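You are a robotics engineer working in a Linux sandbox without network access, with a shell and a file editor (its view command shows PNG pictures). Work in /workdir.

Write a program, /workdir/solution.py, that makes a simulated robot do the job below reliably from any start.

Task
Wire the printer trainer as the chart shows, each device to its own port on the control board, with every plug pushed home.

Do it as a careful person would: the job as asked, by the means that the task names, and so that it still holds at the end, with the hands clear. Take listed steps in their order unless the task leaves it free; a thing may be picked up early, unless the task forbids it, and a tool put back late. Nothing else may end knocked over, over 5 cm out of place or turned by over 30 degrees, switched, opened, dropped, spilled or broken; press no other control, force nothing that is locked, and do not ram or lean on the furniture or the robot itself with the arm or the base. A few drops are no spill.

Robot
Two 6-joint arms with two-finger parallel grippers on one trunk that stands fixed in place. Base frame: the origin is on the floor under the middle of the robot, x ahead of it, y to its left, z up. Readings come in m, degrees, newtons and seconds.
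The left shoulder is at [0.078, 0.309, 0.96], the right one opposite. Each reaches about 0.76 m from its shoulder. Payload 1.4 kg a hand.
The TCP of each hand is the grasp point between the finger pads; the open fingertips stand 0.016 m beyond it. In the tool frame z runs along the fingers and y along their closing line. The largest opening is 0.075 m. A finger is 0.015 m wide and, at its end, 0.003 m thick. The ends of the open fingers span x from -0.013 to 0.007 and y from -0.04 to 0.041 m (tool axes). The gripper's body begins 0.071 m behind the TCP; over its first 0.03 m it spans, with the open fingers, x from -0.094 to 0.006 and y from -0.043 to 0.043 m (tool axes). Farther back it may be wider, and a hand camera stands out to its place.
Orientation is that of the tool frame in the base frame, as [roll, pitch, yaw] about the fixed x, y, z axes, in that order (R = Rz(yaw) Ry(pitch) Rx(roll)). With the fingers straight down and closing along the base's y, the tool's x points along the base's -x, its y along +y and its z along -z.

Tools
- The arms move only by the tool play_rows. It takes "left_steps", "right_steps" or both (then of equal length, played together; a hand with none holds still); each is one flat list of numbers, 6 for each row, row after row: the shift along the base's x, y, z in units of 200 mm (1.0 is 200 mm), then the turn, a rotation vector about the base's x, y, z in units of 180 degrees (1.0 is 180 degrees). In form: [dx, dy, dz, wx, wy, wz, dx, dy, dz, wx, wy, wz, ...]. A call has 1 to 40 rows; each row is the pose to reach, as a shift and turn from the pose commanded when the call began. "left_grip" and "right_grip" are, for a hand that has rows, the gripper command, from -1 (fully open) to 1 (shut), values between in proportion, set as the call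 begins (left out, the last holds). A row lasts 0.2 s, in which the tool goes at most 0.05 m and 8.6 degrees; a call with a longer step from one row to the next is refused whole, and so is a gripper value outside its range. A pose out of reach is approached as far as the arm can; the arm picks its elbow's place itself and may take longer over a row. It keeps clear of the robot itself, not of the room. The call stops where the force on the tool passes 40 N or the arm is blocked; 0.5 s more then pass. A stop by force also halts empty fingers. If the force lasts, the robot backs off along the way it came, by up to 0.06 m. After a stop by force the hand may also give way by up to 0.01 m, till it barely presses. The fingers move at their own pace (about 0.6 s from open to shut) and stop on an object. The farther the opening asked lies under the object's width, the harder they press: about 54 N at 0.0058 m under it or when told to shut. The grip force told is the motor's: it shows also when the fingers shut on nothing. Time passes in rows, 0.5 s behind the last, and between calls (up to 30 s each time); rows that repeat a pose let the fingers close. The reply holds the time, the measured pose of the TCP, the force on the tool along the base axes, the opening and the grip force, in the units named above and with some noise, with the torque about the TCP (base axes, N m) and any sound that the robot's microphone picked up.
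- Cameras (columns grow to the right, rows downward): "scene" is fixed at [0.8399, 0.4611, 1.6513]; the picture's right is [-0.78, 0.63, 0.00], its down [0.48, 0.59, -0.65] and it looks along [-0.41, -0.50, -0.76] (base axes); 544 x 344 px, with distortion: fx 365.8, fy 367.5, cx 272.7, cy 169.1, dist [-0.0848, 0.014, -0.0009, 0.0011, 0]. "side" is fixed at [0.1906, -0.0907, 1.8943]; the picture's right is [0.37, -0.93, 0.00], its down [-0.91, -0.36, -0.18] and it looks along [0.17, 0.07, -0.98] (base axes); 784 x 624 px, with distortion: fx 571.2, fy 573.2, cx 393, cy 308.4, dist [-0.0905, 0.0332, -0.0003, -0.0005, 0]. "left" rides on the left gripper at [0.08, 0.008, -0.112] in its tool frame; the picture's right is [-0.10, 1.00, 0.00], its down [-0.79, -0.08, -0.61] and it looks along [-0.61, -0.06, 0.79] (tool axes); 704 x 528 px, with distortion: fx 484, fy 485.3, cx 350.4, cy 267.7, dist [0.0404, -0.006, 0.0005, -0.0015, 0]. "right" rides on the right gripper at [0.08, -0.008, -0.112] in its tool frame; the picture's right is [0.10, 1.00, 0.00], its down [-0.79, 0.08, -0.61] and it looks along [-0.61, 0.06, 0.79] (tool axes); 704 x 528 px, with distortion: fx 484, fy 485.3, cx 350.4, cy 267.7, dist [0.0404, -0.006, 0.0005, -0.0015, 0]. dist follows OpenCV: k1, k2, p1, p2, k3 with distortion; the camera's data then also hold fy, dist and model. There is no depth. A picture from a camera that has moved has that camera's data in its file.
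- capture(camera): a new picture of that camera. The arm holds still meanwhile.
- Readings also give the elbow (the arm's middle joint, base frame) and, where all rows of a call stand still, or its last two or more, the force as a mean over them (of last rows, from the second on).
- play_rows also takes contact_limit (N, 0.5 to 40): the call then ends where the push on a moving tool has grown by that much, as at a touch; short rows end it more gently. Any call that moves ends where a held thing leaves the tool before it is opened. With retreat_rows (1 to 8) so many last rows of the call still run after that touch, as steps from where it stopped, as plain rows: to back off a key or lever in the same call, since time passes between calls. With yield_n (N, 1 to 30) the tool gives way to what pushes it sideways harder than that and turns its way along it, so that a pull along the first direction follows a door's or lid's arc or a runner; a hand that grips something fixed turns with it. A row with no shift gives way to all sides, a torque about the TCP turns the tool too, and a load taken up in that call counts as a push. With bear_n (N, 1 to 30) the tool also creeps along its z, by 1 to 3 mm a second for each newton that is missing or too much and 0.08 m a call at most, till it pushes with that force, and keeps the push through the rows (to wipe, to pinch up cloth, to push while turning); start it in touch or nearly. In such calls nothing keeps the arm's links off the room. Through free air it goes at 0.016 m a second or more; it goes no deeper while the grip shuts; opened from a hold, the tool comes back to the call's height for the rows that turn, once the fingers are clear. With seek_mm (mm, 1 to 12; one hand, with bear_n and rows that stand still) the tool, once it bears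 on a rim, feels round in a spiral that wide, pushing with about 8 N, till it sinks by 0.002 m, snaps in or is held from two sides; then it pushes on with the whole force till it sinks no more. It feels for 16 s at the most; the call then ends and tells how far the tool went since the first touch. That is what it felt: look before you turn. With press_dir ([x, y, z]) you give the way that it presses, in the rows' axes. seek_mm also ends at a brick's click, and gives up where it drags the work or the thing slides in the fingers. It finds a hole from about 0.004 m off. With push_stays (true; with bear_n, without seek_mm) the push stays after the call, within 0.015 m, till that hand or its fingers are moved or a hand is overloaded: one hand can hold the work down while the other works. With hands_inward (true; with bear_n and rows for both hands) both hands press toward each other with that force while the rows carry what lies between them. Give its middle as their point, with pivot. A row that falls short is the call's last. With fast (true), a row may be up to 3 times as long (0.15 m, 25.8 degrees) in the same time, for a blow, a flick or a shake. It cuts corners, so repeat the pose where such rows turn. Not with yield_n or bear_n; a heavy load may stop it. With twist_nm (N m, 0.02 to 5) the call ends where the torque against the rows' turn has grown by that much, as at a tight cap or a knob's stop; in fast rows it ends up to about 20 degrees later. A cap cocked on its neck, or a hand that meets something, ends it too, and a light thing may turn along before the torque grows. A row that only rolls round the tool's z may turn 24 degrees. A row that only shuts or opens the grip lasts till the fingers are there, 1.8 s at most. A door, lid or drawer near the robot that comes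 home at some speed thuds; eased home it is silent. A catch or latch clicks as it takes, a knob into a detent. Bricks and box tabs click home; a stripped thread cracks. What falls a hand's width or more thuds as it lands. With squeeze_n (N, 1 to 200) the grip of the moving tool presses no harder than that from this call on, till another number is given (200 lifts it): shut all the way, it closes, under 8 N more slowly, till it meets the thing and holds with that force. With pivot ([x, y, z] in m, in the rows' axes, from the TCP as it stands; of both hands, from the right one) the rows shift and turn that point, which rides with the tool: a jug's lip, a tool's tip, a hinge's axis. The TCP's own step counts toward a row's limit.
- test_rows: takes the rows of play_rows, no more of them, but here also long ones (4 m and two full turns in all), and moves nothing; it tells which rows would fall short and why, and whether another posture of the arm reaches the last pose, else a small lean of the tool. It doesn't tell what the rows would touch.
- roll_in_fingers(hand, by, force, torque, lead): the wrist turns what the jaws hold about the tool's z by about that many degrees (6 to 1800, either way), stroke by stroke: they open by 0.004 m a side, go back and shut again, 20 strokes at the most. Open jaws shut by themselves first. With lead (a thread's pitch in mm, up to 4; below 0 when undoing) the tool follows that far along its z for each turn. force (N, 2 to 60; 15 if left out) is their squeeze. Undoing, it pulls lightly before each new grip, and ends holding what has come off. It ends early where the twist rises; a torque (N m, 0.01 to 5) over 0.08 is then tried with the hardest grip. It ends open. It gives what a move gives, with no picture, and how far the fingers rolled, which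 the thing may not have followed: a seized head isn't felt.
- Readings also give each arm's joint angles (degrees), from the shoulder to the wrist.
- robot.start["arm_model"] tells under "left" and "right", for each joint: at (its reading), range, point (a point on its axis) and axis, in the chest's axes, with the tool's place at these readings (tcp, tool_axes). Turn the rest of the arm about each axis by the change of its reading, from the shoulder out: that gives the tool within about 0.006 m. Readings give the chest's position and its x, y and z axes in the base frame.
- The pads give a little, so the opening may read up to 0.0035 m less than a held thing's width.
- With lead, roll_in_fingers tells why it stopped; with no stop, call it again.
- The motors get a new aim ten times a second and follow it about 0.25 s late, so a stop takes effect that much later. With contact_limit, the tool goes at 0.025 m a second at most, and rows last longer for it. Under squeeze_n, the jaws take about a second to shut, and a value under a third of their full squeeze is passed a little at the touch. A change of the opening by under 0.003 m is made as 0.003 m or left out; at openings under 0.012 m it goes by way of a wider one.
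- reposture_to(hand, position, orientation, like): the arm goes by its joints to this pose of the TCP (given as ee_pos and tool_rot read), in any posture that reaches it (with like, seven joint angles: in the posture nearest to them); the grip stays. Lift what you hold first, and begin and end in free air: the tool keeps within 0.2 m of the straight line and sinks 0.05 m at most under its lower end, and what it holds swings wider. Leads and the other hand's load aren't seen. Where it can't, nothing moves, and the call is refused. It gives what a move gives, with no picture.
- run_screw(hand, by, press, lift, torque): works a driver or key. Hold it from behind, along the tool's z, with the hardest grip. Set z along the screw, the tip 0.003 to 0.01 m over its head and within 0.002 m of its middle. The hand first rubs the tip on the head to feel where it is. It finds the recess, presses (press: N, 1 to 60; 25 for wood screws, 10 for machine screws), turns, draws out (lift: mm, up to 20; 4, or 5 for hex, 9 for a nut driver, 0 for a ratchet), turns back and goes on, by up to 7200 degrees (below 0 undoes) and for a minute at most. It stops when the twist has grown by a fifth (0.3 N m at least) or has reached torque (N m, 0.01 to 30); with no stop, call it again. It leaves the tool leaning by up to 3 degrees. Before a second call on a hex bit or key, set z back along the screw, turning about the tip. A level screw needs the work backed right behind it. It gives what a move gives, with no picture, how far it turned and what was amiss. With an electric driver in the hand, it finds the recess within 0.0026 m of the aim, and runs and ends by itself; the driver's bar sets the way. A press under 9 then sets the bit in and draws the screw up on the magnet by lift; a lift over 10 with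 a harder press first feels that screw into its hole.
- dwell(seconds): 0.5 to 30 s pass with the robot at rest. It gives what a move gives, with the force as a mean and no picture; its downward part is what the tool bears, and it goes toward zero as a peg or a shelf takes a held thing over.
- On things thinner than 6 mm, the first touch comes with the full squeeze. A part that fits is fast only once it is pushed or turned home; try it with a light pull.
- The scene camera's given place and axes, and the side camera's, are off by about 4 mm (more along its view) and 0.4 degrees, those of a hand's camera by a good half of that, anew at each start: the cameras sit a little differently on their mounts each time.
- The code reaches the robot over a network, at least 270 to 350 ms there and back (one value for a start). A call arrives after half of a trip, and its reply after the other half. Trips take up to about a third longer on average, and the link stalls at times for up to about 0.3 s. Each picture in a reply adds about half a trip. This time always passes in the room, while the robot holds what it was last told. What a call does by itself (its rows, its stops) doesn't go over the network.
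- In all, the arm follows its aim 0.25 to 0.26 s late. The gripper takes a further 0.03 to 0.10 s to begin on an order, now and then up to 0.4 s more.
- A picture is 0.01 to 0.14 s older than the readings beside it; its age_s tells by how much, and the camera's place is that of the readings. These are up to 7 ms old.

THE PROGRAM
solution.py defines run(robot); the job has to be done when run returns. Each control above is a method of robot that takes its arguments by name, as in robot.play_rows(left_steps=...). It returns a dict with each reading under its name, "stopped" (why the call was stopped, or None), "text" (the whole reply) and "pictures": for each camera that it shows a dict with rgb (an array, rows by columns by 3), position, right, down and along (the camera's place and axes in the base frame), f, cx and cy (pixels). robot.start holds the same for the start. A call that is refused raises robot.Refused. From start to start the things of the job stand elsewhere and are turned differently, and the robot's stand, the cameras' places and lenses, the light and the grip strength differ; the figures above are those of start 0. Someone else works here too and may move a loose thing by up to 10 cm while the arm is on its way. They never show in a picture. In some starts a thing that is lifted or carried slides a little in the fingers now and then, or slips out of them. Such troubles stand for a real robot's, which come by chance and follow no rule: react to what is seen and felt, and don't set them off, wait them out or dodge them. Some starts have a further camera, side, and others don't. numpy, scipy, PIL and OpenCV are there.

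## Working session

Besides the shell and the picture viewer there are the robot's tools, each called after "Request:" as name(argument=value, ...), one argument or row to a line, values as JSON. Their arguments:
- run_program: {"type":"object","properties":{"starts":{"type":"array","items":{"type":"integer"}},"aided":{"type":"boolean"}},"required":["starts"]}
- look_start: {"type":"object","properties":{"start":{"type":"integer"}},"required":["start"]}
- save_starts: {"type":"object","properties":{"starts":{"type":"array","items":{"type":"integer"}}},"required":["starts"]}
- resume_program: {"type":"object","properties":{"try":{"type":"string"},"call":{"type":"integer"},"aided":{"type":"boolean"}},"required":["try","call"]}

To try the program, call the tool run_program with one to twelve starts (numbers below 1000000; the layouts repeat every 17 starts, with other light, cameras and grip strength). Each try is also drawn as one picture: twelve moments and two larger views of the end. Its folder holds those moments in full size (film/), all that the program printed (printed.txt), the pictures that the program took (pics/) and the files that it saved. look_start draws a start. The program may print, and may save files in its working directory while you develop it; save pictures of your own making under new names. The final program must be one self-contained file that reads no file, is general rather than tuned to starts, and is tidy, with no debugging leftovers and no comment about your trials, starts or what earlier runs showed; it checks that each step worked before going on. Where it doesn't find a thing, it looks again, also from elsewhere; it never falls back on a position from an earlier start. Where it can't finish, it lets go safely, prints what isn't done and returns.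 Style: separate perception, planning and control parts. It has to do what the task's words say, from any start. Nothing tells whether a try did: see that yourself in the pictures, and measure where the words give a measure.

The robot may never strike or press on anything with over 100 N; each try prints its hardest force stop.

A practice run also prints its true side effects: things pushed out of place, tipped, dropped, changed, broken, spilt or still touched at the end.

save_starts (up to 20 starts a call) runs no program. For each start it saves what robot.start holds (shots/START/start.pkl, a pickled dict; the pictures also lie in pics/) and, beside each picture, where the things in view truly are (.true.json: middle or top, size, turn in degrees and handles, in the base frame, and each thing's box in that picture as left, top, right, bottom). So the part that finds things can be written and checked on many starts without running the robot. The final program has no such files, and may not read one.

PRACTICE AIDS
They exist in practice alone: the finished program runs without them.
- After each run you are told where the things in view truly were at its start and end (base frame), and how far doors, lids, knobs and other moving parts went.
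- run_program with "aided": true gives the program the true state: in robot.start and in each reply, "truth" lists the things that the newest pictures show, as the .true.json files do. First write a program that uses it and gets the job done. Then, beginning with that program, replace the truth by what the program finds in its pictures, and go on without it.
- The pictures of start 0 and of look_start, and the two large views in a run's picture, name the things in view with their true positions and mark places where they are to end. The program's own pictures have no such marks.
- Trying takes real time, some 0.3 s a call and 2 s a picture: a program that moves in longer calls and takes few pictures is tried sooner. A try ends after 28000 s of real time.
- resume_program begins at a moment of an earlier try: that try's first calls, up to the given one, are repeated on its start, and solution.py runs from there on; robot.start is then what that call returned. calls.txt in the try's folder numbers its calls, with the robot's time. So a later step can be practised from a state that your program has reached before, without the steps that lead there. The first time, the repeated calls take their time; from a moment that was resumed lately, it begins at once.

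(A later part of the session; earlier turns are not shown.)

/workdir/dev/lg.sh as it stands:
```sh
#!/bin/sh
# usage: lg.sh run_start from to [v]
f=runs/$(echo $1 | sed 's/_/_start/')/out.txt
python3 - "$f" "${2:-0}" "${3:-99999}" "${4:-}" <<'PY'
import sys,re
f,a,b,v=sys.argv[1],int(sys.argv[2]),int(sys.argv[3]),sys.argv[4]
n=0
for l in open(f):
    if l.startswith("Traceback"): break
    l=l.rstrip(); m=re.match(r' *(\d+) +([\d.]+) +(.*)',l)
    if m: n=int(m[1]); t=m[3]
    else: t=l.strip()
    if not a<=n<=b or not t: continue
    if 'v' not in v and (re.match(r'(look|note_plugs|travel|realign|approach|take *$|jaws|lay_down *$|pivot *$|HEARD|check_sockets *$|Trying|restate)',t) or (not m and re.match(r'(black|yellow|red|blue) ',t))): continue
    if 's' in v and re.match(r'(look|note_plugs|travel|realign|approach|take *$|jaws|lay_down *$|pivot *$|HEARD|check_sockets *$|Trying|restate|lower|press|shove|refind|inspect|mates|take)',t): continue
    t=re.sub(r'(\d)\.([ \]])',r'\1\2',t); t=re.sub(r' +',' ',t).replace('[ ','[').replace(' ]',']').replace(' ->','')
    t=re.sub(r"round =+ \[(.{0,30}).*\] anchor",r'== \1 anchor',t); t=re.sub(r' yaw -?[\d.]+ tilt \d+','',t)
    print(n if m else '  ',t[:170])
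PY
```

```bash
cd /workdir; python3 dev/sum.py 028 | cut -c1-220
```

```text
## 028_start0
 chk0
37 pX+ v2 R[-188 170 6] c4 t72 P g20 e e =pX
99 XM v2 R[-105 209 12] c5 t72s P g20 e STOP e STOP g19 sw e STOP sw e STOP g19 sw e =XM
235 pY+ v2 R[-75 267 6] c7 t94 !take fingers did not close on plug
259 pY+ v2 L[-36 260 6] c8 t74 P !pivot this hand cannot get to its sock lay
282 pY+ v2 R[-108 178 19] c5 t88 P g34
Traceback (most recent call last):
if time.time()-T0>LIMIT: raise RuntimeError('time limit')
RuntimeError: time limit
Traceback (most recent call last):
if time.time()-T0>LIMIT: raise RuntimeError('time limit')
RuntimeError: time limit
319 756 end, cpu 62 real 1003 mem 322
## 028_start1
 chk0
37 pX+ v2 L[-31 234 6] c3 t72 P g21 e STOP =pX
87 XM v4 L[8 186 25] c5 t53 !take fingers did not close on plug
110 XM v3 L[8 187 23] c11 t92s P g18 !insert this hand cannot get to its soc lay
150 XM v3 L[-154 40 18] c3 t29 e STOP =XM
184 pY+ v2 L[-190 193 6] c4 t74 P g28 e =pY
233 YM v4 L[-75 212 12] c11 t86 P !pivot this hand cannot get to its sock lay
259 YM v3 R[-172 40 11] c7 t80 P g45 P g46 P g45 P
Traceback (most recent call last):
if time.time()-T0>LIMIT: raise RuntimeError('time limit')
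RuntimeError: time limit
Traceback (most recent call last):
if time.time()-T0>LIMIT: raise RuntimeError('time limit')
RuntimeError: time limit
Traceback (most recent call last):
if time.time()-T0>LIMIT: raise RuntimeError('time limit')
RuntimeError: time limit
330 770 end, cpu 90 real 1002 mem 333
## 028_start2
 chk0
38 pX+ v2 R[-108 278 8] c3 t71 P g20 e e g20 sw e sw e =pZ
167 ZM v8 R[-175 154 12] c4 t56 P g37 P g30 e e g32 sw e =ZM
304 pX+ v2 R[-64 302 7] c4 t82
Traceback (most recent call last):
if time.time()-T0>LIMIT: raise RuntimeError('time limit')
RuntimeError: time limit
Traceback (most recent call last):
if time.time()-T0>LIMIT: raise RuntimeError('time limit')
RuntimeError: time limit
323 727 end, cpu 78 real 1004 mem 317
## 028_start3
 chk0
38 pX+ v2 R[-62 295 7] c4 t80 P g21 e e =pX
117 XM v8 R[-4 209 8] c11 t-47 CABLE lay
148 XM v2 R[-95 282 7] c6 t75 P g46 P g33 e =XM
214 pY+ v2 R[-140 239 10] c4 t75s P g45 P g43 P g42 P g32 lay
305 pY+
Traceback (most recent call last):
if time.time()-T0>LIMIT: raise RuntimeError('time limit')
RuntimeError: time limit
306 740 end, cpu 93 real 1001 mem 328
## 028_start4
 chk0
39 pX+ v2 R[-124 224 6] c2 t74 P g32 e e STOP =pX
114 XM v4 R[-153 187 17] c4 t51 !refind is not where it was seen
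126 XM v4 R[-172 135 12] c4 t72 STOP
139 XM v3 R[-176 124 -2] c14 t66 CABLE !take fingers did not close on plug
157 XM v4 R[-195 111 11] c5 t70s P g28 e STOP =XM
216 pY+ v2 R[-54 302 6] c6 t97 P g47 P g47 P g46 P g47 lay
299 pY+ v3 R[-74 219 7] c4 t73 P g29
Traceback (most recent call last):
if time.time()-T0>LIMIT: raise RuntimeError('time limit')
RuntimeError: time limit
Traceback (most recent call last):
if time.time()-T0>LIMIT: raise RuntimeError('time limit')
RuntimeError: time limit
340 794 end, cpu 100 real 1002 mem 325
## 028_start5
 chk0
36 pX+ v2 R[-116 226 7] c5 t91 P g29 e =pX
78 XM v4 R[-6 204 17] c8 t25 !refind is not where it was seen
92 XM v3 R[-35 261 11] c9 t66s !refind is not where it was seen
104 XM v5 L[-35 222 9] c8 t79 P !pivot this hand cannot get to its sock lay
135 XM v7 R[-76 205 20] c5 t73s P g38 P g48 P !pivot a pose is out of reach lay
207 XM v2 R[-142 205 16] c12 t-77 CABLE lay
222 XM v3 R[-155 189 12] c6 t78s P !pivot a pose is out of reach lay
254 XM
Traceback (most recent call last):
if time.time()-T0>LIMIT: raise RuntimeError('time limit')
RuntimeError: time limit
271 816 end, cpu 153 real 1002 mem 316
## 028_start6
 chk0
36 pX+ v2 R[-159 230 7] c4 t92 P g44 P g24 E! g65 P g42 P g34 lay
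137 pX+ v2 L[-67 315 6] c4 t69 P g60 P g60 P g45 P g46 lay
232 pX+ v2 R[-61 159 24] c3 t56s P g27 E! g26 E! g47 P g46 P g47 P g41 lay
353 pX+
Traceback (most recent call last):
if time.time()-T0>LIMIT: raise RuntimeError('time limit')
RuntimeError: time limit
359 756 end, cpu 66 real 1001 mem 320
## 028_start7
 chk0
36 pX+ v2 L[-130 253 6] c4 t64 P g29 e =pX
87 XM v5 R[-26 164 25] c6 t56s !refind is not where it was seen
105 XM v4 R[-26 163 24] c8 t76s P g65 P POP@146 g32 E! g30 E! g32 sw e STOP sw e STOP g56 P g30 e STOP =XM chk1
264 pX v3 R[52 -16 22] c12 t-67 CABLE !take fingers did not close on plug
279 pX v3 R[54 -31 22] c13 t-81 CABLE !take fingers did not close on plug
294 pX v3 R[54 -32 23] c14 t-55 CABLE POP@310
Traceback (most recent call last):
if time.time()-T0>LIMIT: raise RuntimeError('time limit')
RuntimeError: time limit
311 775 end, cpu 86 real 1004 mem 323
## 028_start8
 chk0
36 pX+ v2 R[-54 220 6] c3 t81 P g23 e e g26 sw e =pY
132 YM STOP STOP
150 YM v5 L[-106 158 26] c10 t85 P !pivot this hand cannot get to its sock lay
178 YM v5 R[-71 187 24] c6 t54s !approach has turned away
196 YM v3 R[-79 209 17] c6 t68 P g20 e =YM
252 pX+ v2 L[-104 310 8] c5 t56 P g31 E!
Traceback (most recent call last):
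if time.time()-T0>LIMIT: raise RuntimeError('time limit')
RuntimeError: time limit
Traceback (most recent call last):
if time.time()-T0>LIMIT: raise RuntimeError('time limit')
RuntimeError: time limit
295 798 end, cpu 131 real 1003 mem 325
## 028_start9
 chk0
36 pX+ v2 R[-120 268 6] c3 t73 P g43 P g45 P g43 P g46 lay
118 pX+ v2 R[-15 171 18] c2 t78 P g21 e =pX
165 XM v3 R[-39 209 13] c9 t-65s g-76 !insert is tipped too far to be seen we lay
195 XM v2 R[-66 212 13] c11 t-83s !insert is tipped too far to be seen we lay
218 XM v3 R[-66 214 3] c11 t-22s !take fingers did not close on plug
243 XM v2 R[-70 220 12] c5 t44 P g47 P g35 P g44 P
Traceback (most recent call last):
if time.time()-T0>LIMIT: raise RuntimeError('time limit')
RuntimeError: time limit
Traceback (most recent call last):
if time.time()-T0>LIMIT: raise RuntimeError('time limit')
RuntimeError: time limit
337 748 end, cpu 77 real 1003 mem 334
## 028_start10
 STOP chk0 STOP !travel right arm is held back chk0
64 pX+ v2 R[-72 228 6] c3 t76 P g23 e =pX
111 XM v4 R[-18 205 17] c5 t23 !refind is not where it was seen
125 XM v5 R[-101 244 12] c5 t69 P g27 e =XM
179 pY+ v2 R[-132 250 7] c5 t85 P g24 e e =pY
250 YM v3 R[-164 200 11] c6 t53 P g31 e =YM
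302 pZ+ v2 R[-142 -217 6] c4 t74 P
Traceback (most recent call last):
if time.time()-T0>LIMIT: raise RuntimeError('time limit')
RuntimeError: time limit
Traceback (most recent call last):
if time.time()-T0>LIMIT: raise RuntimeError('time limit')
RuntimeError: time limit
332 827 end, cpu 102 real 1001 mem 317
## 028_start11
 chk0
36 pX+ v2 R[-135 219 7] c3 t81 P g23 g38 P g37 P g37 P g36 lay
131 pX+ v2 L[-123 293 7] c4 t72 P g43 P g34 e STOP =pX
197 XM v4 R[-14 172 24] c5 t61s !take fingers did not close on plug
223 XM v2 R[-9 173 19] c10 t-74 !gauge is too deep in fingers lay
254 XM v3 R[-102 174 19] c5 t78 !refind is not where it was seen
271 XM v3 L[-90 169 19] c11 t89 P !pivot this hand cannot get to its sock lay
298 XM v2 R[-104 195 20] c6 t94 P g44 P
Traceback (most recent call last):
if time.time()-T0>LIMIT: raise RuntimeError('time limit')
RuntimeError: time limit
Traceback (most recent call last):
if time.time()-T0>LIMIT: raise RuntimeError('time limit')
RuntimeError: time limit
338 774 end, cpu 84 real 1001 mem 329
```

```bash
cd /workdir; sh dev/lg.sh 027_9 45 110; echo ------; sh dev/lg.sh 027_3 48 80
```

```text
46 refind black [-123 271 6] [-87 2 -2] q0.73/ [err [-3.3 3.4 0.5]]
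49 lower off [-1.1 -0.4 -0.9] F [-0.3 -3.2 4.3]
53 inspect hold [5.5 1.4 8.9] 63.3 q0.66 tip [-126.7 248.8 32.3] gap 15.9 [err [-2.3 1.5 3]]
53 take gap 15.9
57 inspect hold [5.2 1.5 8.8] 59.0 q0.79 tip [-122.1 211.7 9.2] gap 15.9 [err [-2.1 -0.2 3.3]]
59 lower off [-1.1 -2.2 0.3] F [-1.3 -1.7 1.4]
61 shove 1.8 off [-1.2 2.9 -0.1] [90 -18 0] F [3.1 6 -3.4]
62 shove 2.3 off [-2 -14.9 1.8] [90 -7 0] F [-3.1 -3.3 1.5]
63 shove 0.5 off [1.6 -3.8 3.5] [90 -3 0] F [-2.6 -5.4 1]
64 shove 0.5 off [1.5 -3 4.3] [90 3 0] F [-2.9 -5.6 1.9]
72 inspect hold [1.5 2 14] 47.7 q0.62 tip [-90 221.7 22.8] gap 15.9 [err [-2.2 4.3 -2.4]]
72 gauge hold [1.5 2 14] 47.7
76 inspect hold [4.2 1.5 8.1] 47.6 q0.77 tip [-43.4 206.8 17.2] gap 15.9 [err [-1.4 0.8 3.6]]
79 lower off [-0.9 -1.7 0.4] F [-0.7 -0.9 2]
81 shove 1.8 off [-3.1 3.2 -1.8] [91 -6 0] F [2.4 6.1 -2.8]
82 shove 2.4 off [-0.9 3.5 3] [90 -4 1] F [-3.2 -1 1.7]
83 shove 3.1 off [-1.3 -5.1 2.2] [90 0 1] F [-3.2 -1.9 1.2]
84 shove 2.1 off [-1.9 -18 1.8] [90 6 1] F [-4.4 -5.5 1.3]
92 inspect hold [0.8 1.9 14.6] 46.7 q0.69 tip [-25.6 167.1 29.2] gap 15.9 [err [-0.5 3.2 -3.7]]
92 gauge hold [0.8 1.9 14.6] 46.7
96 inspect hold [1.1 1.8 14.1] 46.5 q0.76 tip [-0.1 211.5 11.2] gap 15.9 [err [-1.3 4.5 -2.3]]
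98 lower off [0.4 -1 1.7] F [-0.6 -0.3 2.7]
100 shove 1.8 off [-1.6 -1 -1.8] [90 -4 -0] F [4.1 5.2 -0.5]
101 shove 1.6 off [-2.2 -12.2 1.3] [90 0 1] F [-6 -6 1.2]
102 shove 0.5 off [1.6 -7 2.1] [90 1 0] F [-5.7 -6.6 1.6]
103 shove 0.5 off [2.1 -6.2 2.3] [90 3 0] F [-5.6 -6.1 0.4]
110 inspect hold [-0.5 2.2 16.5] 45.7 q0.64 tip [-8.4 247.2 15.9] gap 15.9 [err [-1.5 4.7 -5.2]]
110 gauge hold [-0.5 2.2 16.5] 45.7
------
49 refind black [-65 299 8] [-78 4 2] q0.68/ [err [-2.2 4.8 1.9]]
52 lower off [1 2 3.6] F [-5.1 -8.1 1.9]
56 inspect hold [3.9 0.3 12.1] 72.9 q0.68 tip [-65.2 273.7 24.3] gap 16.0 [err [-3.5 3 0.8]]
56 take gap 16.0
60 inspect hold [5.2 0.2 11.4] 78.9 q0.76 tip [-74.7 204.6 11.2] gap 16.0 [err [-2.8 1.1 1.2]]
62 lower off [0.7 2.9 3.3] F [-0.5 -0.6 1.9]
64 shove 1.8 off [-1.5 7.3 3.7] [91 -35 -0] F [3.2 5.7 -3.8]
65 shove 2.6 off [-0.5 7.7 5.5] [91 -36 -1] F [-0.1 4.7 3.6]
66 shove 3.4 off [-0.6 6.8 4.6] [91 -36 -1] F [-0.9 4.1 2.6]
67 shove 4.2 off [0.3 5.1 3.2] [91 -36 -0] F [-0.9 4.4 2.3]
68 shove 5.0 off [0.4 0.4 0.3] [90 -35 -0] F [0 5 1.2]
69 shove 5.0 off [0.5 -1.5 0.3] [90 -22 0] F [-1.8 1.1 2.7]
70 shove 4.7 off [-0.2 -13.1 1.2] [90 -8 -0] F [-4.2 -1.6 1.5]
71 shove 2.7 off [2.3 -11 1.2] [90 3 -0] F [-4.4 -4.6 0.7]
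79 inspect hold [-12.9 0.4 16.1] -10.3 q0.52 tip [-81 201.5 27.9] gap 16.0 [err [-3.1 -0.7 2.8]]
80 shove 0.0 off [-1.9 1.4 18.3] [90 3 -1] F [-1 0.5 10.3]
80 sink 31 True
```

```bash
cd /workdir; sh dev/lg.sh 027_0 45 85; echo ------; sh dev/lg.sh 027_11 45 72;  echo ------; sh dev/lg.sh 027_6 45 75
```

```text
45 refind black [-36 258 6] [-100 1 1] q0.95/ [err [-0.3 -0.9 0.4]]
48 refind black [-37 258 6] [-100 1 1] q0.81/ [err [-0.7 -0.7 0.4]]
49 lower off [0 1.7 1.3] F [-2.6 0.2 1.6]
53 inspect hold [0.9 0 16] 65.9 q0.73 tip [-46 244.7 26.5] gap 16.0 [err [0.1 0.2 -0.5]]
53 take gap 16.0
57 inspect hold [0.3 -0.1 17.1] 65.1 q0.68 tip [-34.9 207.6 13.2] gap 16.0 [err [-0.2 0.1 1.7]]
58 lower off [2.4 2.3 0.8] F [-3.5 1.8 1.7]
60 shove 1.8 off [-1.7 5 2.1] [60 -22 1] F [-1.2 5 0.7]
61 shove 2.5 off [-7.8 6.9 -6.3] [60 -18 2] F [6 -2.2 -1.8]
62 shove 2.9 off [-10.6 8.4 -7.6] [60 -12 3] F [8.3 -3.1 -2]
63 shove 3.2 off [-11 9.4 -8.6] [60 -7 3] F [10.2 -2.8 -2.3]
64 shove 3.7 off [-13.9 5 -2.7] [60 -5 4] F [0.5 3.2 -1.5]
72 inspect hold [-5.6 -0.2 21.9] 47.6 q0.77 tip [-75.8 214.5 13.2] gap 16.0 [err [1 1.7 -1.6]]
72 gauge hold [-5.6 -0.2 21.9] 47.6
76 inspect hold [-6.2 -0.3 23.2] 49.5 q0.81 tip [-15.4 210.3 9.4] gap 16.0 [err [1 3.3 -3.6]]
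78 lower off [4 -0.8 4.1] F [-0.5 1 1.3]
80 shove 1.8 off [2.5 3.5 3.7] [75 -8 0] F [-7 7.1 0.7]
81 shove 2.6 off [1.4 0 4.1] [75 -7 -0] F [4.3 -0.6 1.7]
82 shove 2.6 off [-0.9 -3 0.7] [75 -6 0] F [2.9 0.2 -1.2]
83 shove 2.0 off [-1.3 -4.9 1] [75 -6 -0] F [6.1 -2.9 -1.9]
84 shove 1.1 off [-0.9 -3.7 0.9] [75 -5 -0] F [4.7 -2.8 -2.2]
------
46 refind black [-135 225 7] [-78 -2 2] q0.72/ [err [-0.4 7.4 0.7]]
50 lower off [2.3 2.8 4.7] F [-0.5 -3.2 4.3]
54 inspect hold [5.4 -0.8 14.2] 72.8 q0.74 tip [-127.4 202.5 25.8] gap 15.8 [err [-0.4 4.6 1.6]]
54 take gap 15.8
58 inspect hold [4.8 -1 15.5] 79.1 q0.72 tip [-110.4 158.8 24] gap 15.8 [err [0.4 7.2 1]]
60 lower off [1.4 3.8 6.3] F [-1.3 -0.9 4.5]
62 shove 1.8 off [0.4 -5.5 2.4] [90 -33 -0] F [3.9 4 -1.9]
63 shove 0.8 off [1.8 -2.6 -1] [90 -23 -1] F [-5.2 -4 1.8]
64 shove 0.5 off [1 -5.7 -3.9] [90 -10 -0] F [-1.9 -5.3 1.2]
65 shove 0.5 off [0.4 -5.7 -3.1] [90 3 0] F [-4.5 -6.8 0.6]
72 inspect hold [-3 -0.6 21.7] 45.9 q0.58 tip [-153.9 143.4 18.8] gap 15.8 [err [-0.2 13.8 -7.1]]
72 gauge hold [-3 -0.6 21.7] 45.9
------
47 refind black [-36 293 6] [-112 4 0] q0.90/ [err [-0.6 -0.3 0.5]]
50 lower off [-0.2 0.3 1.4] F [-2.4 -0.3 3.2]
54 inspect hold [1.6 -0 13.7] 71.5 G q0.66 tip [-44.2 276.2 40.5] gap 15.8 [err [-1.6 -0.1 1.4]]
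54 take gap 15.8
58 inspect hold [-1.6 -0.3 18.9] 78.3 q0.59 tip [2.7 212.5 11] gap 15.8 [err [1.2 2.6 -0.2]]
60 lower off [0.7 0.1 0.9] F [-1 0.8 2.3]
62 shove 1.8 off [0.9 4.7 -0.1] [76 -35 0] F [-3 6.9 1.3]
63 shove 2.6 off [1 4.3 -0.6] [76 -35 0] F [2.9 1.8 -2.6]
64 shove 3.4 off [0.5 2.7 -0] [75 -35 0] F [0 3.9 -0.8]
65 shove 3.9 off [-1.7 2 0.3] [75 -23 0] F [4.1 0 -1.5]
66 shove 4.2 off [-5.4 -7.5 0.4] [75 -9 1] F [4.2 0.2 -1.9]
67 shove 2.6 off [-3.8 -6.6 0.6] [75 3 1] F [5 -0.5 -1.2]
75 inspect hold [-22.4 -0.4 10] -8.2 q0.47 tip [-8.8 203.1 32.2] gap 15.6 [err [2.1 6.6 6.1]]
```

```bash
cd /workdir; sh dev/lg.sh 028_0 62 165
```

```text
62 shove 2.7 off [-0.1 5.4 0.4] [90 -1 -0] F [-1.6 3.1 -0.1]
63 shove 3.2 off [0 2.8 1] [90 -0 -0] F [3 5.8 0.6]
64 shove 3.7 off [-0.5 -0.2 1.5] [90 0 -0] F [2.3 4.9 0]
68 shove 0.0 off [0.2 0.8 13.6] [90 1 0] F [0 1.4 8.8]
68 sink 23 True
70 inspect hold [-8.9 1 15.8] 20.6 G q0.73 tip [-118.2 207.7 0.1] gap 16.0 [err [-0.2 1.3 -0.2]]
70 gauge hold [-8.9 1 15.8] 20.6 G
74 inspect hold [-8.9 0.9 15.8] 20.5 G q0.75 tip [-50.2 119.5 38.8] gap 16.0 [err [0.1 1.9 -1.2]]
78 lower off [-0.1 -2 0.2] F [-2.2 -1.7 1.5]
79 press 3 tip [-58.7 117.7 32.4]
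80 shove 5.2 off [-2.5 1.6 4.8] [90 -21 0] F [-1.7 -0.9 9]
80 enter port X True [0.9 -3.7 -1]
81 press 12 tip [-56 116.9 33.5]
82 press 28 tip [-59.3 115.3 27.6]
83 press 3 tip [-56.1 118 33.6]
83 push_home MISS
89 inspect hold [-9.1 0.9 16] 20.5 G q0.77 tip [-50.9 115.7 43] gap 16.0 [err [0.5 1.1 -1]]
92 lower off [-1 -0.1 -2.9] F [-2.8 -3.2 2.6]
93 press 3 tip [-60.9 123.7 31.2]
94 shove 5.2 off [-1.9 0.6 3.6] [90 -20 -0] F [-0.7 -0.7 10.2]
94 enter port X True [-0.6 1.3 -3.4]
95 press 12 tip [-57.8 121.7 28.9]
   KEYS {'heard': 'snap'}
96 press 28 tip [-60.4 119.8 18.9]
96 push_home SNAP
97 insert SEATED port X
99 == 'X MOTOR' anchor port X
104 mates ([[-99.0, 1.0, 0.342, 150.549], [-99.0, 1.0, 0.472, 144.844], [2.706, 0.0, 58.012, 104.233]], [2])
104 choose_grasp right [-105 209 12] cost 5.4 [-11 -5 0] hold [2.9 0 16.9] 72.2 side open 41
107 refind black [-103 210 12] [169 23 74] q0.56/ [err [0.7 1.5 0.4]]
110 refind black [-101 209 12] [169 23 74] q0.45/ [err [0.9 0.1 2.4]]
113 lower off [-1.1 -0.1 -0] F [-5.9 -5.2 2.8]
117 inspect hold [1 0.6 18] 87.1 side q0.68 tip [-118.1 211.3 38.8] gap 10.9 [err [0.4 -0.3 1.2]]
117 take gap 10.9
121 inspect hold [1 0.7 17.9] 89.9 side q0.64 tip [-71.4 211.1 14.7] gap 10.9 [err [-0.5 1.8 -0]]
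122 lower off [0.2 0.5 0.3] F [-5.5 -2.3 1.2]
124 shove 2.2 off [-2.2 -0.6 2.3] [90 0 0] F [-6.1 -2.8 0.9]
128 shove 0.0 off [-2 -1.4 17] [90 1 1] F [0.6 1.6 11.5]
128 sink 25 True
130 inspect hold [-13.8 0.6 21.4] 20.0 side G q0.55 tip [-77 208.9 1.2] gap 10.9 [err [0.2 1.4 -0]]
130 gauge hold [-13.8 0.6 21.4] 20.0 side G
134 inspect hold [-13.8 0.7 21.8] 21.0 side G q0.38 tip [18.7 57.9 34.9] gap 10.9 [err [0.6 0.5 -0.2]]
138 lower off [-0 -2.1 -2.8] F [-6.1 -1.9 4.3]
139 press 3 tip [27.3 51.1 25.7]
140 shove 5.2 off [0.8 -0.7 5.9] [0 -21 0] F [5.4 3.5 4.3]
140 enter X MOTOR True [-0.6 -1.5 -0.6]
141 press 12 tip [22.6 53.7 27.4]
   >> stopped in row 10 (right hand): the arm was blocked; the commanded pose is now the measured one []
   KEYS {'stops so far': '1', 'stopped in row 10 (right hand)': 'the arm was blocked; the commanded pose is now the measured one'}
142 !! press the right arm was stopped
149 inspect hold [-13.9 0.8 21.7] 20.7 side G q0.46 tip [16.2 59 30.4] gap 10.9 [err [0.9 0.6 0.3]]
152 lower off [-0.5 -0 -2.3] F [-2 0.3 1.6]
153 press 3 tip [25.7 52 25.8]
154 shove 5.2 off [1.5 -0.6 5.3] [0 -21 -0] F [5.4 3.2 4.4]
154 enter X MOTOR True [-1.9 -0.7 -1.3]
155 press 12 tip [21.3 55.4 27.7]
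   >> stopped in row 10 (right hand): the arm was blocked; the commanded pose is now the measured one []
156 !! press the right arm was stopped
163 shove 0.0 off [-1.3 -0.1 13.3] [0 -20 -1] F [-1.8 -0.6 8.9]
163 sink 26 True
165 inspect hold [-14 0.6 22.2] 19.1 side G q0.48 tip [-6.6 53.3 11.2] gap 10.9 [err [1 0.5 0.2]]
165 gauge hold [-14 0.6 22.2] 19.1 side G
```

```bash
cd /workdir; sh dev/lg.sh 028_2 62 167
```

```text
62 inspect hold [1.9 0 14.7] 77.9 q0.64 tip [-105.2 211.3 12.2] gap 16.0 [no truth]
64 lower off [2.5 1.1 0.3] F [-0.2 0.7 2.4]
66 shove 2.2 off [1 9.2 1.9] [90 -2 -0] F [-2.6 -1.6 2]
67 shove 2.7 off [-0.6 4.9 1] [90 -1 0] F [0.1 4.2 2.9]
68 shove 3.2 off [-0.7 4.3 0.6] [90 -1 0] F [-1.5 1.8 3.5]
69 shove 3.7 off [-0.7 3.6 0.7] [90 -1 0] F [-1.1 2.3 3.2]
73 shove 0.0 off [-1.3 -0.3 15.6] [90 -0 -0] F [-1 0.2 12.1]
73 sink 23 True
75 inspect hold [-9.5 -0.2 21.1] 20.5 G q0.74 tip [-102.4 215.3 0.1] gap 16.0 [no truth]
75 gauge hold [-9.5 -0.2 21.1] 20.5 G
79 inspect hold [-8.9 -0.2 21.3] 21.1 G q0.66 tip [-52.9 116.2 38.3] gap 16.0 [no truth]
83 lower off [-1.9 -1.1 -2.6] F [-1.2 -2 1.4]
84 press 3 tip [-59.2 119.7 30.2]
85 shove 5.2 off [-3.9 2.6 4] [90 -22 0] F [-2.7 -1.3 11.8]
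85 enter port X True [-1.1 -0.4 -4]
86 press 12 tip [-57.3 119.3 30.8]
87 press 28 tip [-62.9 120.9 25.3]
88 press 3 tip [-57.6 119.9 31.4]
91 press 2 tip [-57.3 117.9 30.6]
93 press 12 tip [-55.9 119.9 30.6]
94 press 28 tip [-60.9 121.3 25.4]
95 press 3 tip [-56.4 120.6 31.1]
95 push_home MISS
101 inspect hold [-8.9 -0.4 21] 20.9 G q0.76 tip [-51.8 116.3 42] gap 16.0 [no truth]
104 lower off [-0.3 0.3 -1.6] F [-1.9 -1.1 1.5]
105 press 3 tip [-58.1 121.3 30.7]
106 shove 5.2 off [-3.3 2.6 3.7] [90 -22 0] F [-2.5 -0.9 11.6]
106 enter port X True [0.6 1.3 -3.8]
107 press 12 tip [-56 121 30.6]
108 press 28 tip [-61.7 123.2 25.5]
109 press 3 tip [-56.3 122.3 31.5]
112 press 2 tip [-57 118.4 30.7]
114 press 12 tip [-55.5 121.1 30.6]
115 press 28 tip [-60.7 122.3 25.5]
116 press 3 tip [-55 120.2 31.4]
116 push_home MISS
121 shove 0.0 off [-0 1.2 11.3] [90 -21 1] F [-0.1 -1.1 10.2]
121 sink 26 True
123 inspect hold [-7.1 -0.4 15.9] 20.2 G q0.71 tip [-18 127.1 11] gap 16.0 [no truth]
123 gauge hold [-7.1 -0.4 15.9] 20.2 G
127 shove 0.0 off [2.7 -1.5 1.3] [90 -20 -0] F [-3.8 -2.3 0.8]
127 sweep 1
132 inspect hold [-6.7 -0.5 15.8] 19.3 G q0.74 tip [-51.8 75.3 42.4] gap 16.0 [no truth]
136 lower off [-1.6 -1.4 -0.6] F [-1.1 -1.6 2.2]
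137 press 3 tip [-58.8 80.1 32.9]
138 shove 5.2 off [-2.4 1.2 3] [90 -19 0] F [-3.6 -0.6 5.5]
138 enter port Y True [0.7 -1.8 -2.4]
139 press 12 tip [-55.4 78.1 32]
140 press 28 tip [-59.8 80.1 27.2]
141 press 3 tip [-55.4 79.6 32.9]
144 press 2 tip [-47.8 77.4 32]
146 press 12 tip [-44.5 78.9 30.9]
146 push_home MISS
151 shove 0.0 off [2.1 -0.9 2.8] [90 -19 -1] F [4.9 -0.6 -1.6]
151 sweep 2
156 inspect hold [-7.3 -0.6 14.7] 16.5 G q0.67 tip [-52.8 36.7 41.9] gap 16.0 [no truth]
160 lower off [0.7 1.6 0.3] F [-1.7 -1.4 2.2]
161 press 3 tip [-60 44.9 32.6]
162 shove 5.2 off [-0.3 -1.1 2.5] [90 -16 0] F [-3 -0.8 6.2]
162 enter port Z True [1.8 0.5 -3.2]
163 press 12 tip [-53.8 40.5 29.8]
   KEYS {'heard': 'snap'}
164 press 28 tip [-56.1 43.3 22.9]
164 push_home SNAP
165 insert SEATED port Z
167 == 'Z MOTOR' anchor port Z
```

```bash
cd /workdir; cat dev/ed.py; cat dev/rl.py; cat dev/load.py | head -40; python3 - <<'E'
import pickle
L=pickle.load(open('runs/028_start2/log.pkl','rb'))
for t in L[-1]['truth']: print(t)
E
```

```text
def edit(path,*pairs):
    path='/workdir/'+path; s=open(path).read()
    for a,b in zip(pairs[::2],pairs[1::2]):
        if isinstance(a,tuple):
            i=s.index(a[0]); j=s.index(a[1],i+1) if a[1] else len(s); s=s[:i]+b+s[j:]
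        else:
            assert s.count(a)==1,(path,s.count(a),a); s=s.replace(a,b)
    open(path,'w').write(s)
exec(open('/workdir/dev/load.py').read())
import json,os
from PIL import Image
class RunLog:
    def __init__(s,name):
        s.dir=glob.glob('/workdir/runs/'+name.replace('_','_start'))[0]; s.L=pickle.load(open(s.dir+'/log.pkl','rb')); s.start=int(name.split('_')[1])
        F=sorted([f for f in glob.glob(s.dir+'/pics/*.png') if f.endswith(('left.png','right.png')) and not os.path.basename(f).startswith('000')],key=lambda f:int(os.path.basename(f).split('_')[0]))
        s.idx={e['n']:i for i,e in enumerate(s.L)}
        caps=[int(l.split()[0]) for l in open(s.dir+'/calls.txt') if 'capture' in l]; s.F=dict(zip(caps[::-1],F[::-1]))
    def entry(s,n): return s.L[s.idx[n]]
    def scene(s,n):
        e=s.entry(n); sc=Scene(); sc.chart=e['chart']; sc.loose=[Plug(*p) for p in e['loose']]
        for k,f in zip(sc.sockets,e['filled']): k.filled=f
        return sc
    def view(s,n):
        e=s.entry(n); f=s.F[n]; d=json.load(open(f[:-3]+'json')); d['rgb']=np.array(Image.open(f).convert('RGB')); v=View(d); v.raw=v.pose
        v.pose,v.tool,v.white,v.registered=e['pose'],e['tool'],e['white'],e['registered']; v.mask_hand(e['mount'],e['gap']); return v
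    def sight(s,n): v=s.view(n); return Evidence(v,v.white,s.scene(n))
    def hold(s,n): h=s.entry(n)['hold']; return h and Hold(*h)
    def truth(s,n):
        B=np.r_[CENTRES[s.start%17],.74]; return [(t['name'],np.array(t['centre'])-B,t['yaw'],t['tilt']) for t in s.entry(n)['truth'] or [] if 'plug' in t['name']]
def picture(R,n,k=1,plugs=()):
    v=R.view(n); im=(255*np.clip(v.rgb/v.white*.8,0,1)**.75).astype(np.uint8)[:440].copy(); draw(v,plugs,im); im=cv2.resize(im,None,fx=k,fy=k,interpolation=cv2.INTER_AREA); cv2.putText(im,'%s:%d'%(R.start,n),(3,14),0,.5,(255,255,0),1); return im
if __name__=='__main__' and sys.argv[0].endswith('rl.py'):
    cols,k=int(sys.argv[1]),float(sys.argv[2]); ims=[]
    for a in sys.argv[3:]:
        if '_' in a: R=RunLog(a)
        else: ims.append(picture(R,int(a),k))
    sheet('/workdir/pics/m1.png',[ims[i:i+cols] for i in range(0,len(ims),cols)])
import glob,pickle,sys,time
for f in sorted(glob.glob('/workdir/src/*.py'))+['/workdir/dev/dbg.py']: exec(compile(open(f).read(),f,'exec'))
CENTRES={0:(.51,-.19),1:(.51,.01),2:(.41,-.24),3:(.41,-.23),4:(.46,-.24),5:(.51,-.14),6:(.41,-.09),7:(.51,-.09),8:(.41,-.19),9:(.41,-.24),10:(.51,-.24),11:(.46,-.14),12:(.41,-.19),13:(.41,-.24),14:(.41,-.09),15:(.46,-.14),16:(.51,-.09)}
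def survey(n):
    log=pickle.load(open(glob.glob('/workdir/runs/01[34]_start%d/log.pkl'%n)[0],'rb')); out=[]
    for e in log:
        if e[0]!='cal': v=fat(e[1]); v.hand=e[0]; v.truth=e[2]; out.append(v)
    return out
def save(name,rgb): cv2.imwrite(name,np.clip(rgb,0,255).astype(np.uint8)[...,::-1] if rgb.ndim==3 else np.clip(rgb,0,255).astype(np.uint8))
def whites(V):
    for h in ('left','right'):
        W=[plate_white(u) for u in V if getattr(u,'hand','right')==h]; W=[w for w in W if w is not None]
        for u in V:
            if getattr(u,'hand','right')==h and W: u.white=np.median(W,0)
    return V
def true_plugs(truth,n):
    B=np.r_[CENTRES[n%17],.74]; out=[]
    for t in truth:
        if 'plug' in t['name']:
            R=plug_turn((t['yaw']+90)*DEG); c=np.array(t['centre'])-B
            out.append((t['name'].split()[0],pose(c+R[:,2]*0.0095,R),t['tilt']))
    return out
def draw(v,plugs,im=None,col=(0,255,0),k=1):
    im=np.clip(v.rgb/v.white*200,0,255).astype(np.uint8) if im is None else im
    for p in plugs:
        for box in (body_box(p.colour),nose_box(p.colour)):
            px=(v.project(carry(p.frame,corners(*box)))+.5)*k-.5
            if abs(px).max()>3000*k: continue
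            for i in range(8):
                for b in (1,2,4):
                    if not i&b: cv2.line(im,tuple((px[i]*16).astype(int).tolist()),tuple((px[i|b]*16).astype(int).tolist()),col,1,cv2.LINE_AA,4)
    return im
def angles(F):
    z=F[:3,2]; d=np.arctan2(z[1],z[0]); dip=np.arcsin(-z[2]); M=plug_turn(d,dip).T@F[:3,:3]; return np.r_[d,dip,(np.arctan2(M[1,0],M[0,0])+np.pi/4)%np.pi-np.pi/4]/DEG
def survey2(n): return whites([fat(d) for d in pickle.load(open('/workdir/data/s%d.pkl'%n,'rb'))])
def crops(views,plugs,at,size=0.04,px=200):
    out=[]
    for v in views:
        c=v.project(at[None])[0]; d=(at-v.pose[:3,3])@v.pose[:3,2]; k=px/(2*size*v.lens[0,0]/max(d,.05))
        u=View.__new__(View); u.__dict__.update(v.__dict__); u.lens=v.lens.copy(); u.lens[:2]*=k; u.lens[:2,2]+=px/2-c*k
{'name': 'black lead', 'centre': [0.44, -0.137, 0.816], 'corners': [[0.354, -0.2, 0.804], [0.496, -0.14, 0.814], [0.443, -0.061, 0.826], [0.354, -0.2, 0.799]], 'top_z': 0.827}
{'name': 'black plug', 'centre': [0.433, -0.074, 0.778], 'size': [0.017, 0.012, 0.035], 'yaw': 180.0, 'tilt': 3, 'foot_top_z': [0.76, 0.796]}
{'name': 'black plug', 'centre': [0.354, -0.2, 0.784], 'size': [0.017, 0.012, 0.035], 'yaw': 179.0, 'tilt': 1, 'foot_top_z': [0.766, 0.801]}
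{'name': 'black lead', 'centre': [0.303, -0.628, 0.744], 'corners': [[0.31, -0.7, 0.742], [0.332, -0.548, 0.746], [0.292, -0.545, 0.746], [0.285, -0.698, 0.744]], 'top_z': 0.746}
{'name': 'black plug', 'centre': [0.293, -0.53, 0.746], 'size': [0.017, 0.012, 0.035], 'yaw': -7.0, 'tilt': 90, 'foot_top_z': [0.74, 0.752]}
{'name': 'black plug', 'centre': [0.333, -0.532, 0.746], 'size': [0.017, 0.012, 0.035], 'yaw': -7.0, 'tilt': 90, 'foot_top_z': [0.74, 0.752]}
{'name': 'black lead', 'centre': [0.387, 0.15, 0.744], 'corners': [[0.386, 0.066, 0.746], [0.418, 0.206, 0.746], [0.388, 0.217, 0.745], [0.35, 0.076, 0.746]], 'top_z': 0.746}
{'name': 'black plug', 'centre': [0.346, 0.06, 0.746], 'size': [0.017, 0.012, 0.035], 'yaw': 166.0, 'tilt': 90, 'foot_top_z': [0.74, 0.752]}
{'name': 'black plug', 'centre': [0.382, 0.051, 0.746], 'size': [0.017, 0.012, 0.035], 'yaw': 168.0, 'tilt': 90, 'foot_top_z': [0.74, 0.752]}
{'name': 'black lead', 'centre': [0.292, -0.573, 0.743], 'corners': [[0.279, -0.644, 0.742], [0.304, -0.645, 0.742], [0.313, -0.492, 0.746], [0.274, -0.491, 0.746]], 'top_z': 0.746}
{'name': 'black plug', 'centre': [0.274, -0.476, 0.746], 'size': [0.017, 0.012, 0.035], 'yaw': -1.0, 'tilt': 90, 'foot_top_z': [0.74, 0.752]}
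{'name': 'black plug', 'centre': [0.314, -0.476, 0.746], 'size': [0.017, 0.012, 0.035], 'yaw': -1.0, 'tilt': 90, 'foot_top_z': [0.74, 0.752]}
{'name': 'yellow lead', 'centre': [0.433, 0.14, 0.744], 'corners': [[0.428, 0.055, 0.746], [0.466, 0.065, 0.746], [0.433, 0.208, 0.742], [0.406, 0.201, 0.743]], 'top_z': 0.747}
{'name': 'yellow plug', 'centre': [0.43, 0.04, 0.746], 'size': [0.013, 0.012, 0.035], 'yaw': -172.0, 'tilt': 89, 'foot_top_z': [0.74, 0.753]}
{'name': 'yellow plug', 'centre': [0.469, 0.05, 0.746], 'size': [0.013, 0.012, 0.035], 'yaw': -171.0, 'tilt': 90, 'foot_top_z': [0.74, 0.752]}
{'name': 'blue lead', 'centre': [0.463, -0.626, 0.743], 'corners': [[0.473, -0.692, 0.742], [0.493, -0.548, 0.746], [0.453, -0.543, 0.746], [0.444, -0.692, 0.742]], 'top_z': 0.746}
```

```bash
cd /workdir; sh dev/lg.sh 028_4 114 139 v; echo; sh dev/lg.sh 028_5 78 104 v; echo;  sh dev/lg.sh 028_10 111 125 v
```

```text
114 restate (array([-0.08, -1.37, -1.13, 0.54, 0.01, 0.01]), False)
114 == 'X MOTOR' anchor port X
117 look right [-101 100 138] [30 8 0] share 0.90 step 1.0
119 look right [-149 251 140] [-30 -12 -0] share 0.86 step 1.2
119 note_plugs
   black [-153 187 16] [-158 53 -8] q1.84/2 [err [0.1 0.3 1.4]]
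   black [-93 293 7] [64 -0 -4] q0.97/2 [err [-0 2.6 1]]
   black [-54 301 7] [-75 -0 1] q1.90/2 [err [-0.3 1.4 0.7]]
119 mates ([[-25.149, 0.0, 20.546, 119.301], [-37.611, 0.0, 2.824, 178.664], [-99.0, 0.0, 1.584, 183.603]], [])
121 look right [-51 99 194] [-90 28 1] share 0.99 step 2.2
121 note_plugs
   black [-153 188 12] [115 4 133] q1.92/3 [err [-0.2 0.9 -2.5]]
   black [-93 293 7] [64 -0 -4] q0.97/2 [err [-0 2.6 1]]
   black [-54 301 7] [-75 -0 1] q1.90/2 [err [-0.3 1.4 0.7]]
121 mates ([[-81.504, 0.0, 13.293, 120.515], [-71.189, 0.0, 2.824, 178.664], [-99.0, 0.0, 1.584, 183.603]], [])
123 look right [-49 298 147] [-60 8 1] share 0.91 step 1.0
123 note_plugs
   black [-153 187 17] [-159 53 -12] q3.36/4 [err [-0 0.3 1.9]]
   black [-93 291 7] [-74 1 2] q2.64/3 [err [0.2 0.8 0.8]]
   black [-54 302 6] [-74 0 -1] q2.93/3 [err [-0.1 1.8 0.3]]
123 mates ([[-91.054, 0.0, 20.55, 119.341], [-99.0, 1.0, 16.591, 176.936], [-99.0, 1.0, 0.907, 183.999]], [0])
123 choose_grasp right [-153 187 17] cost 4.0 [33 -15 0] hold [1.5 -0 11.8] 51.1 open 41
126 look right [-156 186 61] [33 -15 0] share 0.63 step 1.2
126 realign [-4.5 0.8 0] q-0.47
126 !! refind the plug is not where it was seen
   Trying again, as the plug is not where it was seen.
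126 == 'X MOTOR' anchor port X
129 look right [-101 153 140] [0 8 1] share 0.92 step 0.4
131 look right [-50 99 140] [-60 8 -0] share 0.99 step 0.3
131 note_plugs
   black [-55 302 8] [-66 7 1] q0.78/1 [err [-1 1.5 1.8]]
131 mates ([[-99.0, 0.0, 1.342, 183.471]], [])
133 look right [-152 250 139] [-60 -12 -0] share 0.90 step 1.3
133 note_plugs
   black [-54 301 7] [-73 0 2] q2.18/2 [err [0.2 1.3 0.7]]
   black [-173 133 9] [165 0 97] q0.79/1 [err [0.4 -1.7 -1.8]]
   black [-93 290 7] [-76 -3 0] q1.96/2 [err [0.2 0.4 1.1]]
133 mates ([[-99.0, 1.0, 1.205, 183.446], [-38.031, 0.0, 72.822, 119.96], [-99.0, 1.0, 17.151, 176.447]], [1])
135 look right [-202 151 139] [1 -12 -1] share 0.88 step 0.4
135 note_plugs
   black [-54 302 7] [-71 2 1] q3.16/3 [err [-0.3 1.6 0.6]]
   black [-172 135 12] [-166 32 -2] q1.74/2 [err [0.6 0.3 0.6]]
   black [-93 290 7] [-74 -1 -0] q2.95/3 [err [0.3 0.4 1]]
135 mates ([[-99.0, 1.0, 0.856, 183.755], [-10.545, 0.0, 73.797, 119.558], [-99.0, 1.0, 17.014, 176.5]], [1])
135 choose_grasp right [-172 135 12] cost 4.1 [14 -15 0] hold [2.3 0 10.3] 72.7 open 41
138 look right [-172 136 57] [14 -15 -0] share 0.72 step 0.7
138 refind black [-173 136 12] [-166 32 -2] q1.01/ [err [0.3 0.5 0.6]]
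   >> None ["row 5 (row 5: the arm would meet the robot's body; short by 0.003 m and 0.0 degrees)"]
   KEYS {'right hand out of reach, approached as far as the arm can': "row 5 (row 5: the arm would meet the robot's body; short by 0.003 m and 0.0 degrees)"}
139 !! approach the right arm was stopped
   Trying again, as the right arm was stopped.
139 == 'X MOTOR' anchor port X

78 == 'X MOTOR' anchor port X
81 look right [-48 148 138] [60 -12 -0] share 0.83 step 0.5
83 look right [-49 47 137] [60 -12 -0] share 0.84 step 1.1
83 note_plugs
   black [-123 307 7] [-89 2 6] q1.52/2 [err [0.3 1.9 0.8]]
   black [-163 304 7] [-88 0 0] q1.74/2 [err [0.1 1.9 0.7]]
   black [218 312 10] [16 -1 110] q0.52/1 [no truth]
83 mates ([[-99.0, 1.0, 15.979, 200.394], [-99.0, 1.0, 1.114, 214.503], [-99.0, 0.0, 312.193, 336.007]], [])
84 travel lag [0 -1.91 0.62 -0.72 0.68 0.53] F [5.7 10.7 0.3]
85 look right [-202 251 143] [-30 -12 0] share 0.87 step 1.0
85 note_plugs
   black [-123 306 7] [-87 1 3] q2.64/3 [err [0.1 1.3 0.8]]
   black [-163 303 7] [-86 0 2] q2.91/3 [err [-0 1.4 0.9]]
   black [251 326 14] [15 -26 124] q0.59/1 [no truth]
85 mates ([[-99.0, 1.0, 16.601, 199.86], [-99.0, 1.0, 0.814, 214.092], [-99.0, 0.0, 347.049, 370.431]], [])
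88 look left [-99 250 143] [-119 8 0] share 0.95 step 1.2
88 note_plugs
   black [-163 303 7] [-87 1 3] q3.97/4 [err [0 1.1 1.2]]
   black [-123 306 7] [-87 0 5] q3.76/4 [err [0.2 0.7 1.3]]
   black [-6 204 17] [109 51 12] q1.52/2 [err [0.7 -0.6 0.6]]
   black [251 326 14] [15 -26 124] q0.59/1 [no truth]
88 mates ([[-99.0, 1.0, 0.712, 213.816], [-99.0, 1.0, 17.155, 199.243], [8.522, 0.0, 69.602, 99.684], [-99.0, 0.0, 347.049, 370.431]], [2])
88 note_plugs
   yellow [6 219 7] [-61 -0 85] q0.90/1 [err [-0.3 1.2 0.7]]
88 choose_grasp right [-6 204 17] cost 7.6 [-71 15 15] hold [-1.9 -0 20] 25.2 open 41
92 look right [-8 198 76] [-72 15 17] share 0.98 step 1.4
92 realign [-1.9 -1.1 0] q-0.24
92 !! refind the plug is not where it was seen
   Trying again, as the plug is not where it was seen.
92 == 'X MOTOR' anchor port X
95 look right [-102 197 137] [30 -11 -0] share 0.93 step 0.4
97 look right [-201 253 141] [-30 -12 0] share 0.86 step 0.8
97 note_plugs
   black [-163 304 7] [-84 4 3] q2.19/2 [err [-0.1 1.7 1.3]]
   black [-123 306 7] [-86 1 1] q2.14/2 [err [0.2 1.2 0.6]]
   black [-35 262 10] [87 4 105] q1.45/2 [err [1.2 -0.3 -1.1]]
97 mates ([[-99.0, 1.0, 1.046, 214.339], [-99.0, 1.0, 16.694, 199.738], [-0.01, 0.0, 58.223, 145.481]], [2])
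100 look left [2 302 156] [-60 -13 1] share 0.95 step 1.1
100 note_plugs
   black [-35 261 11] [93 2 109] q1.93/3 [err [1.4 -0.7 -0.2]]
   black [-163 304 7] [-84 4 3] q2.19/2 [err [-0.1 1.7 1.3]]
   black [-123 306 7] [-86 1 1] q2.14/2 [err [0.2 1.2 0.6]]
100 mates ([[6.147, 0.0, 57.665, 144.909], [-99.0, 1.0, 1.046, 214.339], [-99.0, 1.0, 16.694, 199.738]], [0])
100 note_plugs
   yellow [5 220 6] [-61 0 4] q1.51/2 [err [-0.6 1 0.5]]
100 choose_grasp right [-35 261 11] cost 8.6 [-63 15 15] hold [1.2 -0 14.4] 66.4 side open 41
104 look right [-40 253 61] [-63 15 16] share 1.00 step 1.3
104 realign [2.8 -9.3 0] q-0.40
104 !! refind the plug is not where it was seen
   Trying again, as the plug is not where it was seen.
104 == 'X MOTOR' anchor port X

111 == 'X MOTOR' anchor port X
114 look right [-99 149 142] [30 7 -0] share 0.94 step 0.5
116 look right [-202 199 137] [-30 -12 -1] share 0.87 step 0.7
116 note_plugs
   black [-163 254 7] [-101 -1 4] q2.13/2 [err [-0.2 1.3 1.2]]
   black [-131 250 7] [-102 -1 4] q2.03/2 [err [0.2 0.7 1.2]]
   black [-18 205 17] [118 52 26] q1.24/2 [err [0.3 -0.4 1.1]]
   black [-32 -242 8] [92 -10 2] q0.73/1 [err [-3.5 6.4 2.4]]
116 mates ([[-99.0, 1.0, 0.655, 173.931], [-99.0, 1.0, 0.477, 152.231], [-2.603, 0.0, 24.039, 94.57], [-99.0, 0.0, 8.334, 363.297]], [2])
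118 look right [-49 202 154] [-59 -12 2] share 0.93 step 0.8
118 note_plugs
   black [-13 203 14] [-10 -37 111] q1.44/3 [err [4.7 -1.7 -2.1]]
   black [-163 254 7] [-101 -1 4] q2.13/2 [err [-0.2 1.3 1.2]]
   black [-131 250 7] [-102 -1 4] q2.03/2 [err [0.2 0.7 1.2]]
   black [-32 -241 9] [84 -8 2] q1.34/2 [err [-2.5 7.1 2.9]]
   black [-69 -242 6] [-101 -3 1] q0.55/1 [err [0.2 2.3 0.1]]
118 mates ([[-27.46, 0.0, 37.475, 95.983], [-99.0, 1.0, 0.655, 173.931], [-99.0, 1.0, 0.477, 152.231], [-99.0, 0.0, 8.219, 362.679], [-99.0, 0.0, 11.954, 363.058]], [])
121 look left [-48 252 143] [-120 -12 0] share 0.89 step 0.9
121 note_plugs
   black [-18 205 17] [120 51 28] q3.32/4 [err [-0.1 -0.3 1.2]]
   black [-163 254 7] [-102 -2 2] q2.75/3 [err [0.1 1 0.8]]
   black [-131 250 7] [-102 -0 3] q2.58/3 [err [0.3 0.6 1.1]]
   black [-69 -242 6] [-101 -3 1] q0.55/1 [err [0.2 2.3 0.1]]
121 mates ([[3.684, 0.0, 23.68, 94.481], [-99.0, 1.0, 0.327, 173.663], [-99.0, 1.0, 0.484, 152.061], [-99.0, 0.0, 11.954, 363.058]], [0])
121 note_plugs
   yellow [46 248 8] [-99 -1 4] q1.77/2 [err [-0.8 1.4 1.8]]
   yellow [8 254 7] [-101 -3 1] q0.80/1 [err [0.8 0.9 0.9]]
121 choose_grasp right [-18 205 17] cost 5.1 [-72 15 0] hold [-0.4 -0 14] 23.8 open 41
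125 look right [-13 200 65] [-73 15 0] share 0.94 step 1.4
125 realign [-1.1 -0.7 0] q-0.37
125 !! refind the plug is not where it was seen
   Trying again, as the plug is not where it was seen.
125 == 'X MOTOR' anchor port X
```

```bash
cd /workdir; python3 dev/rl.py 3 0.75 028_4 123 126 133 028_5 88 92 104 028_10 116 121 125
```

```text
(no output)
```

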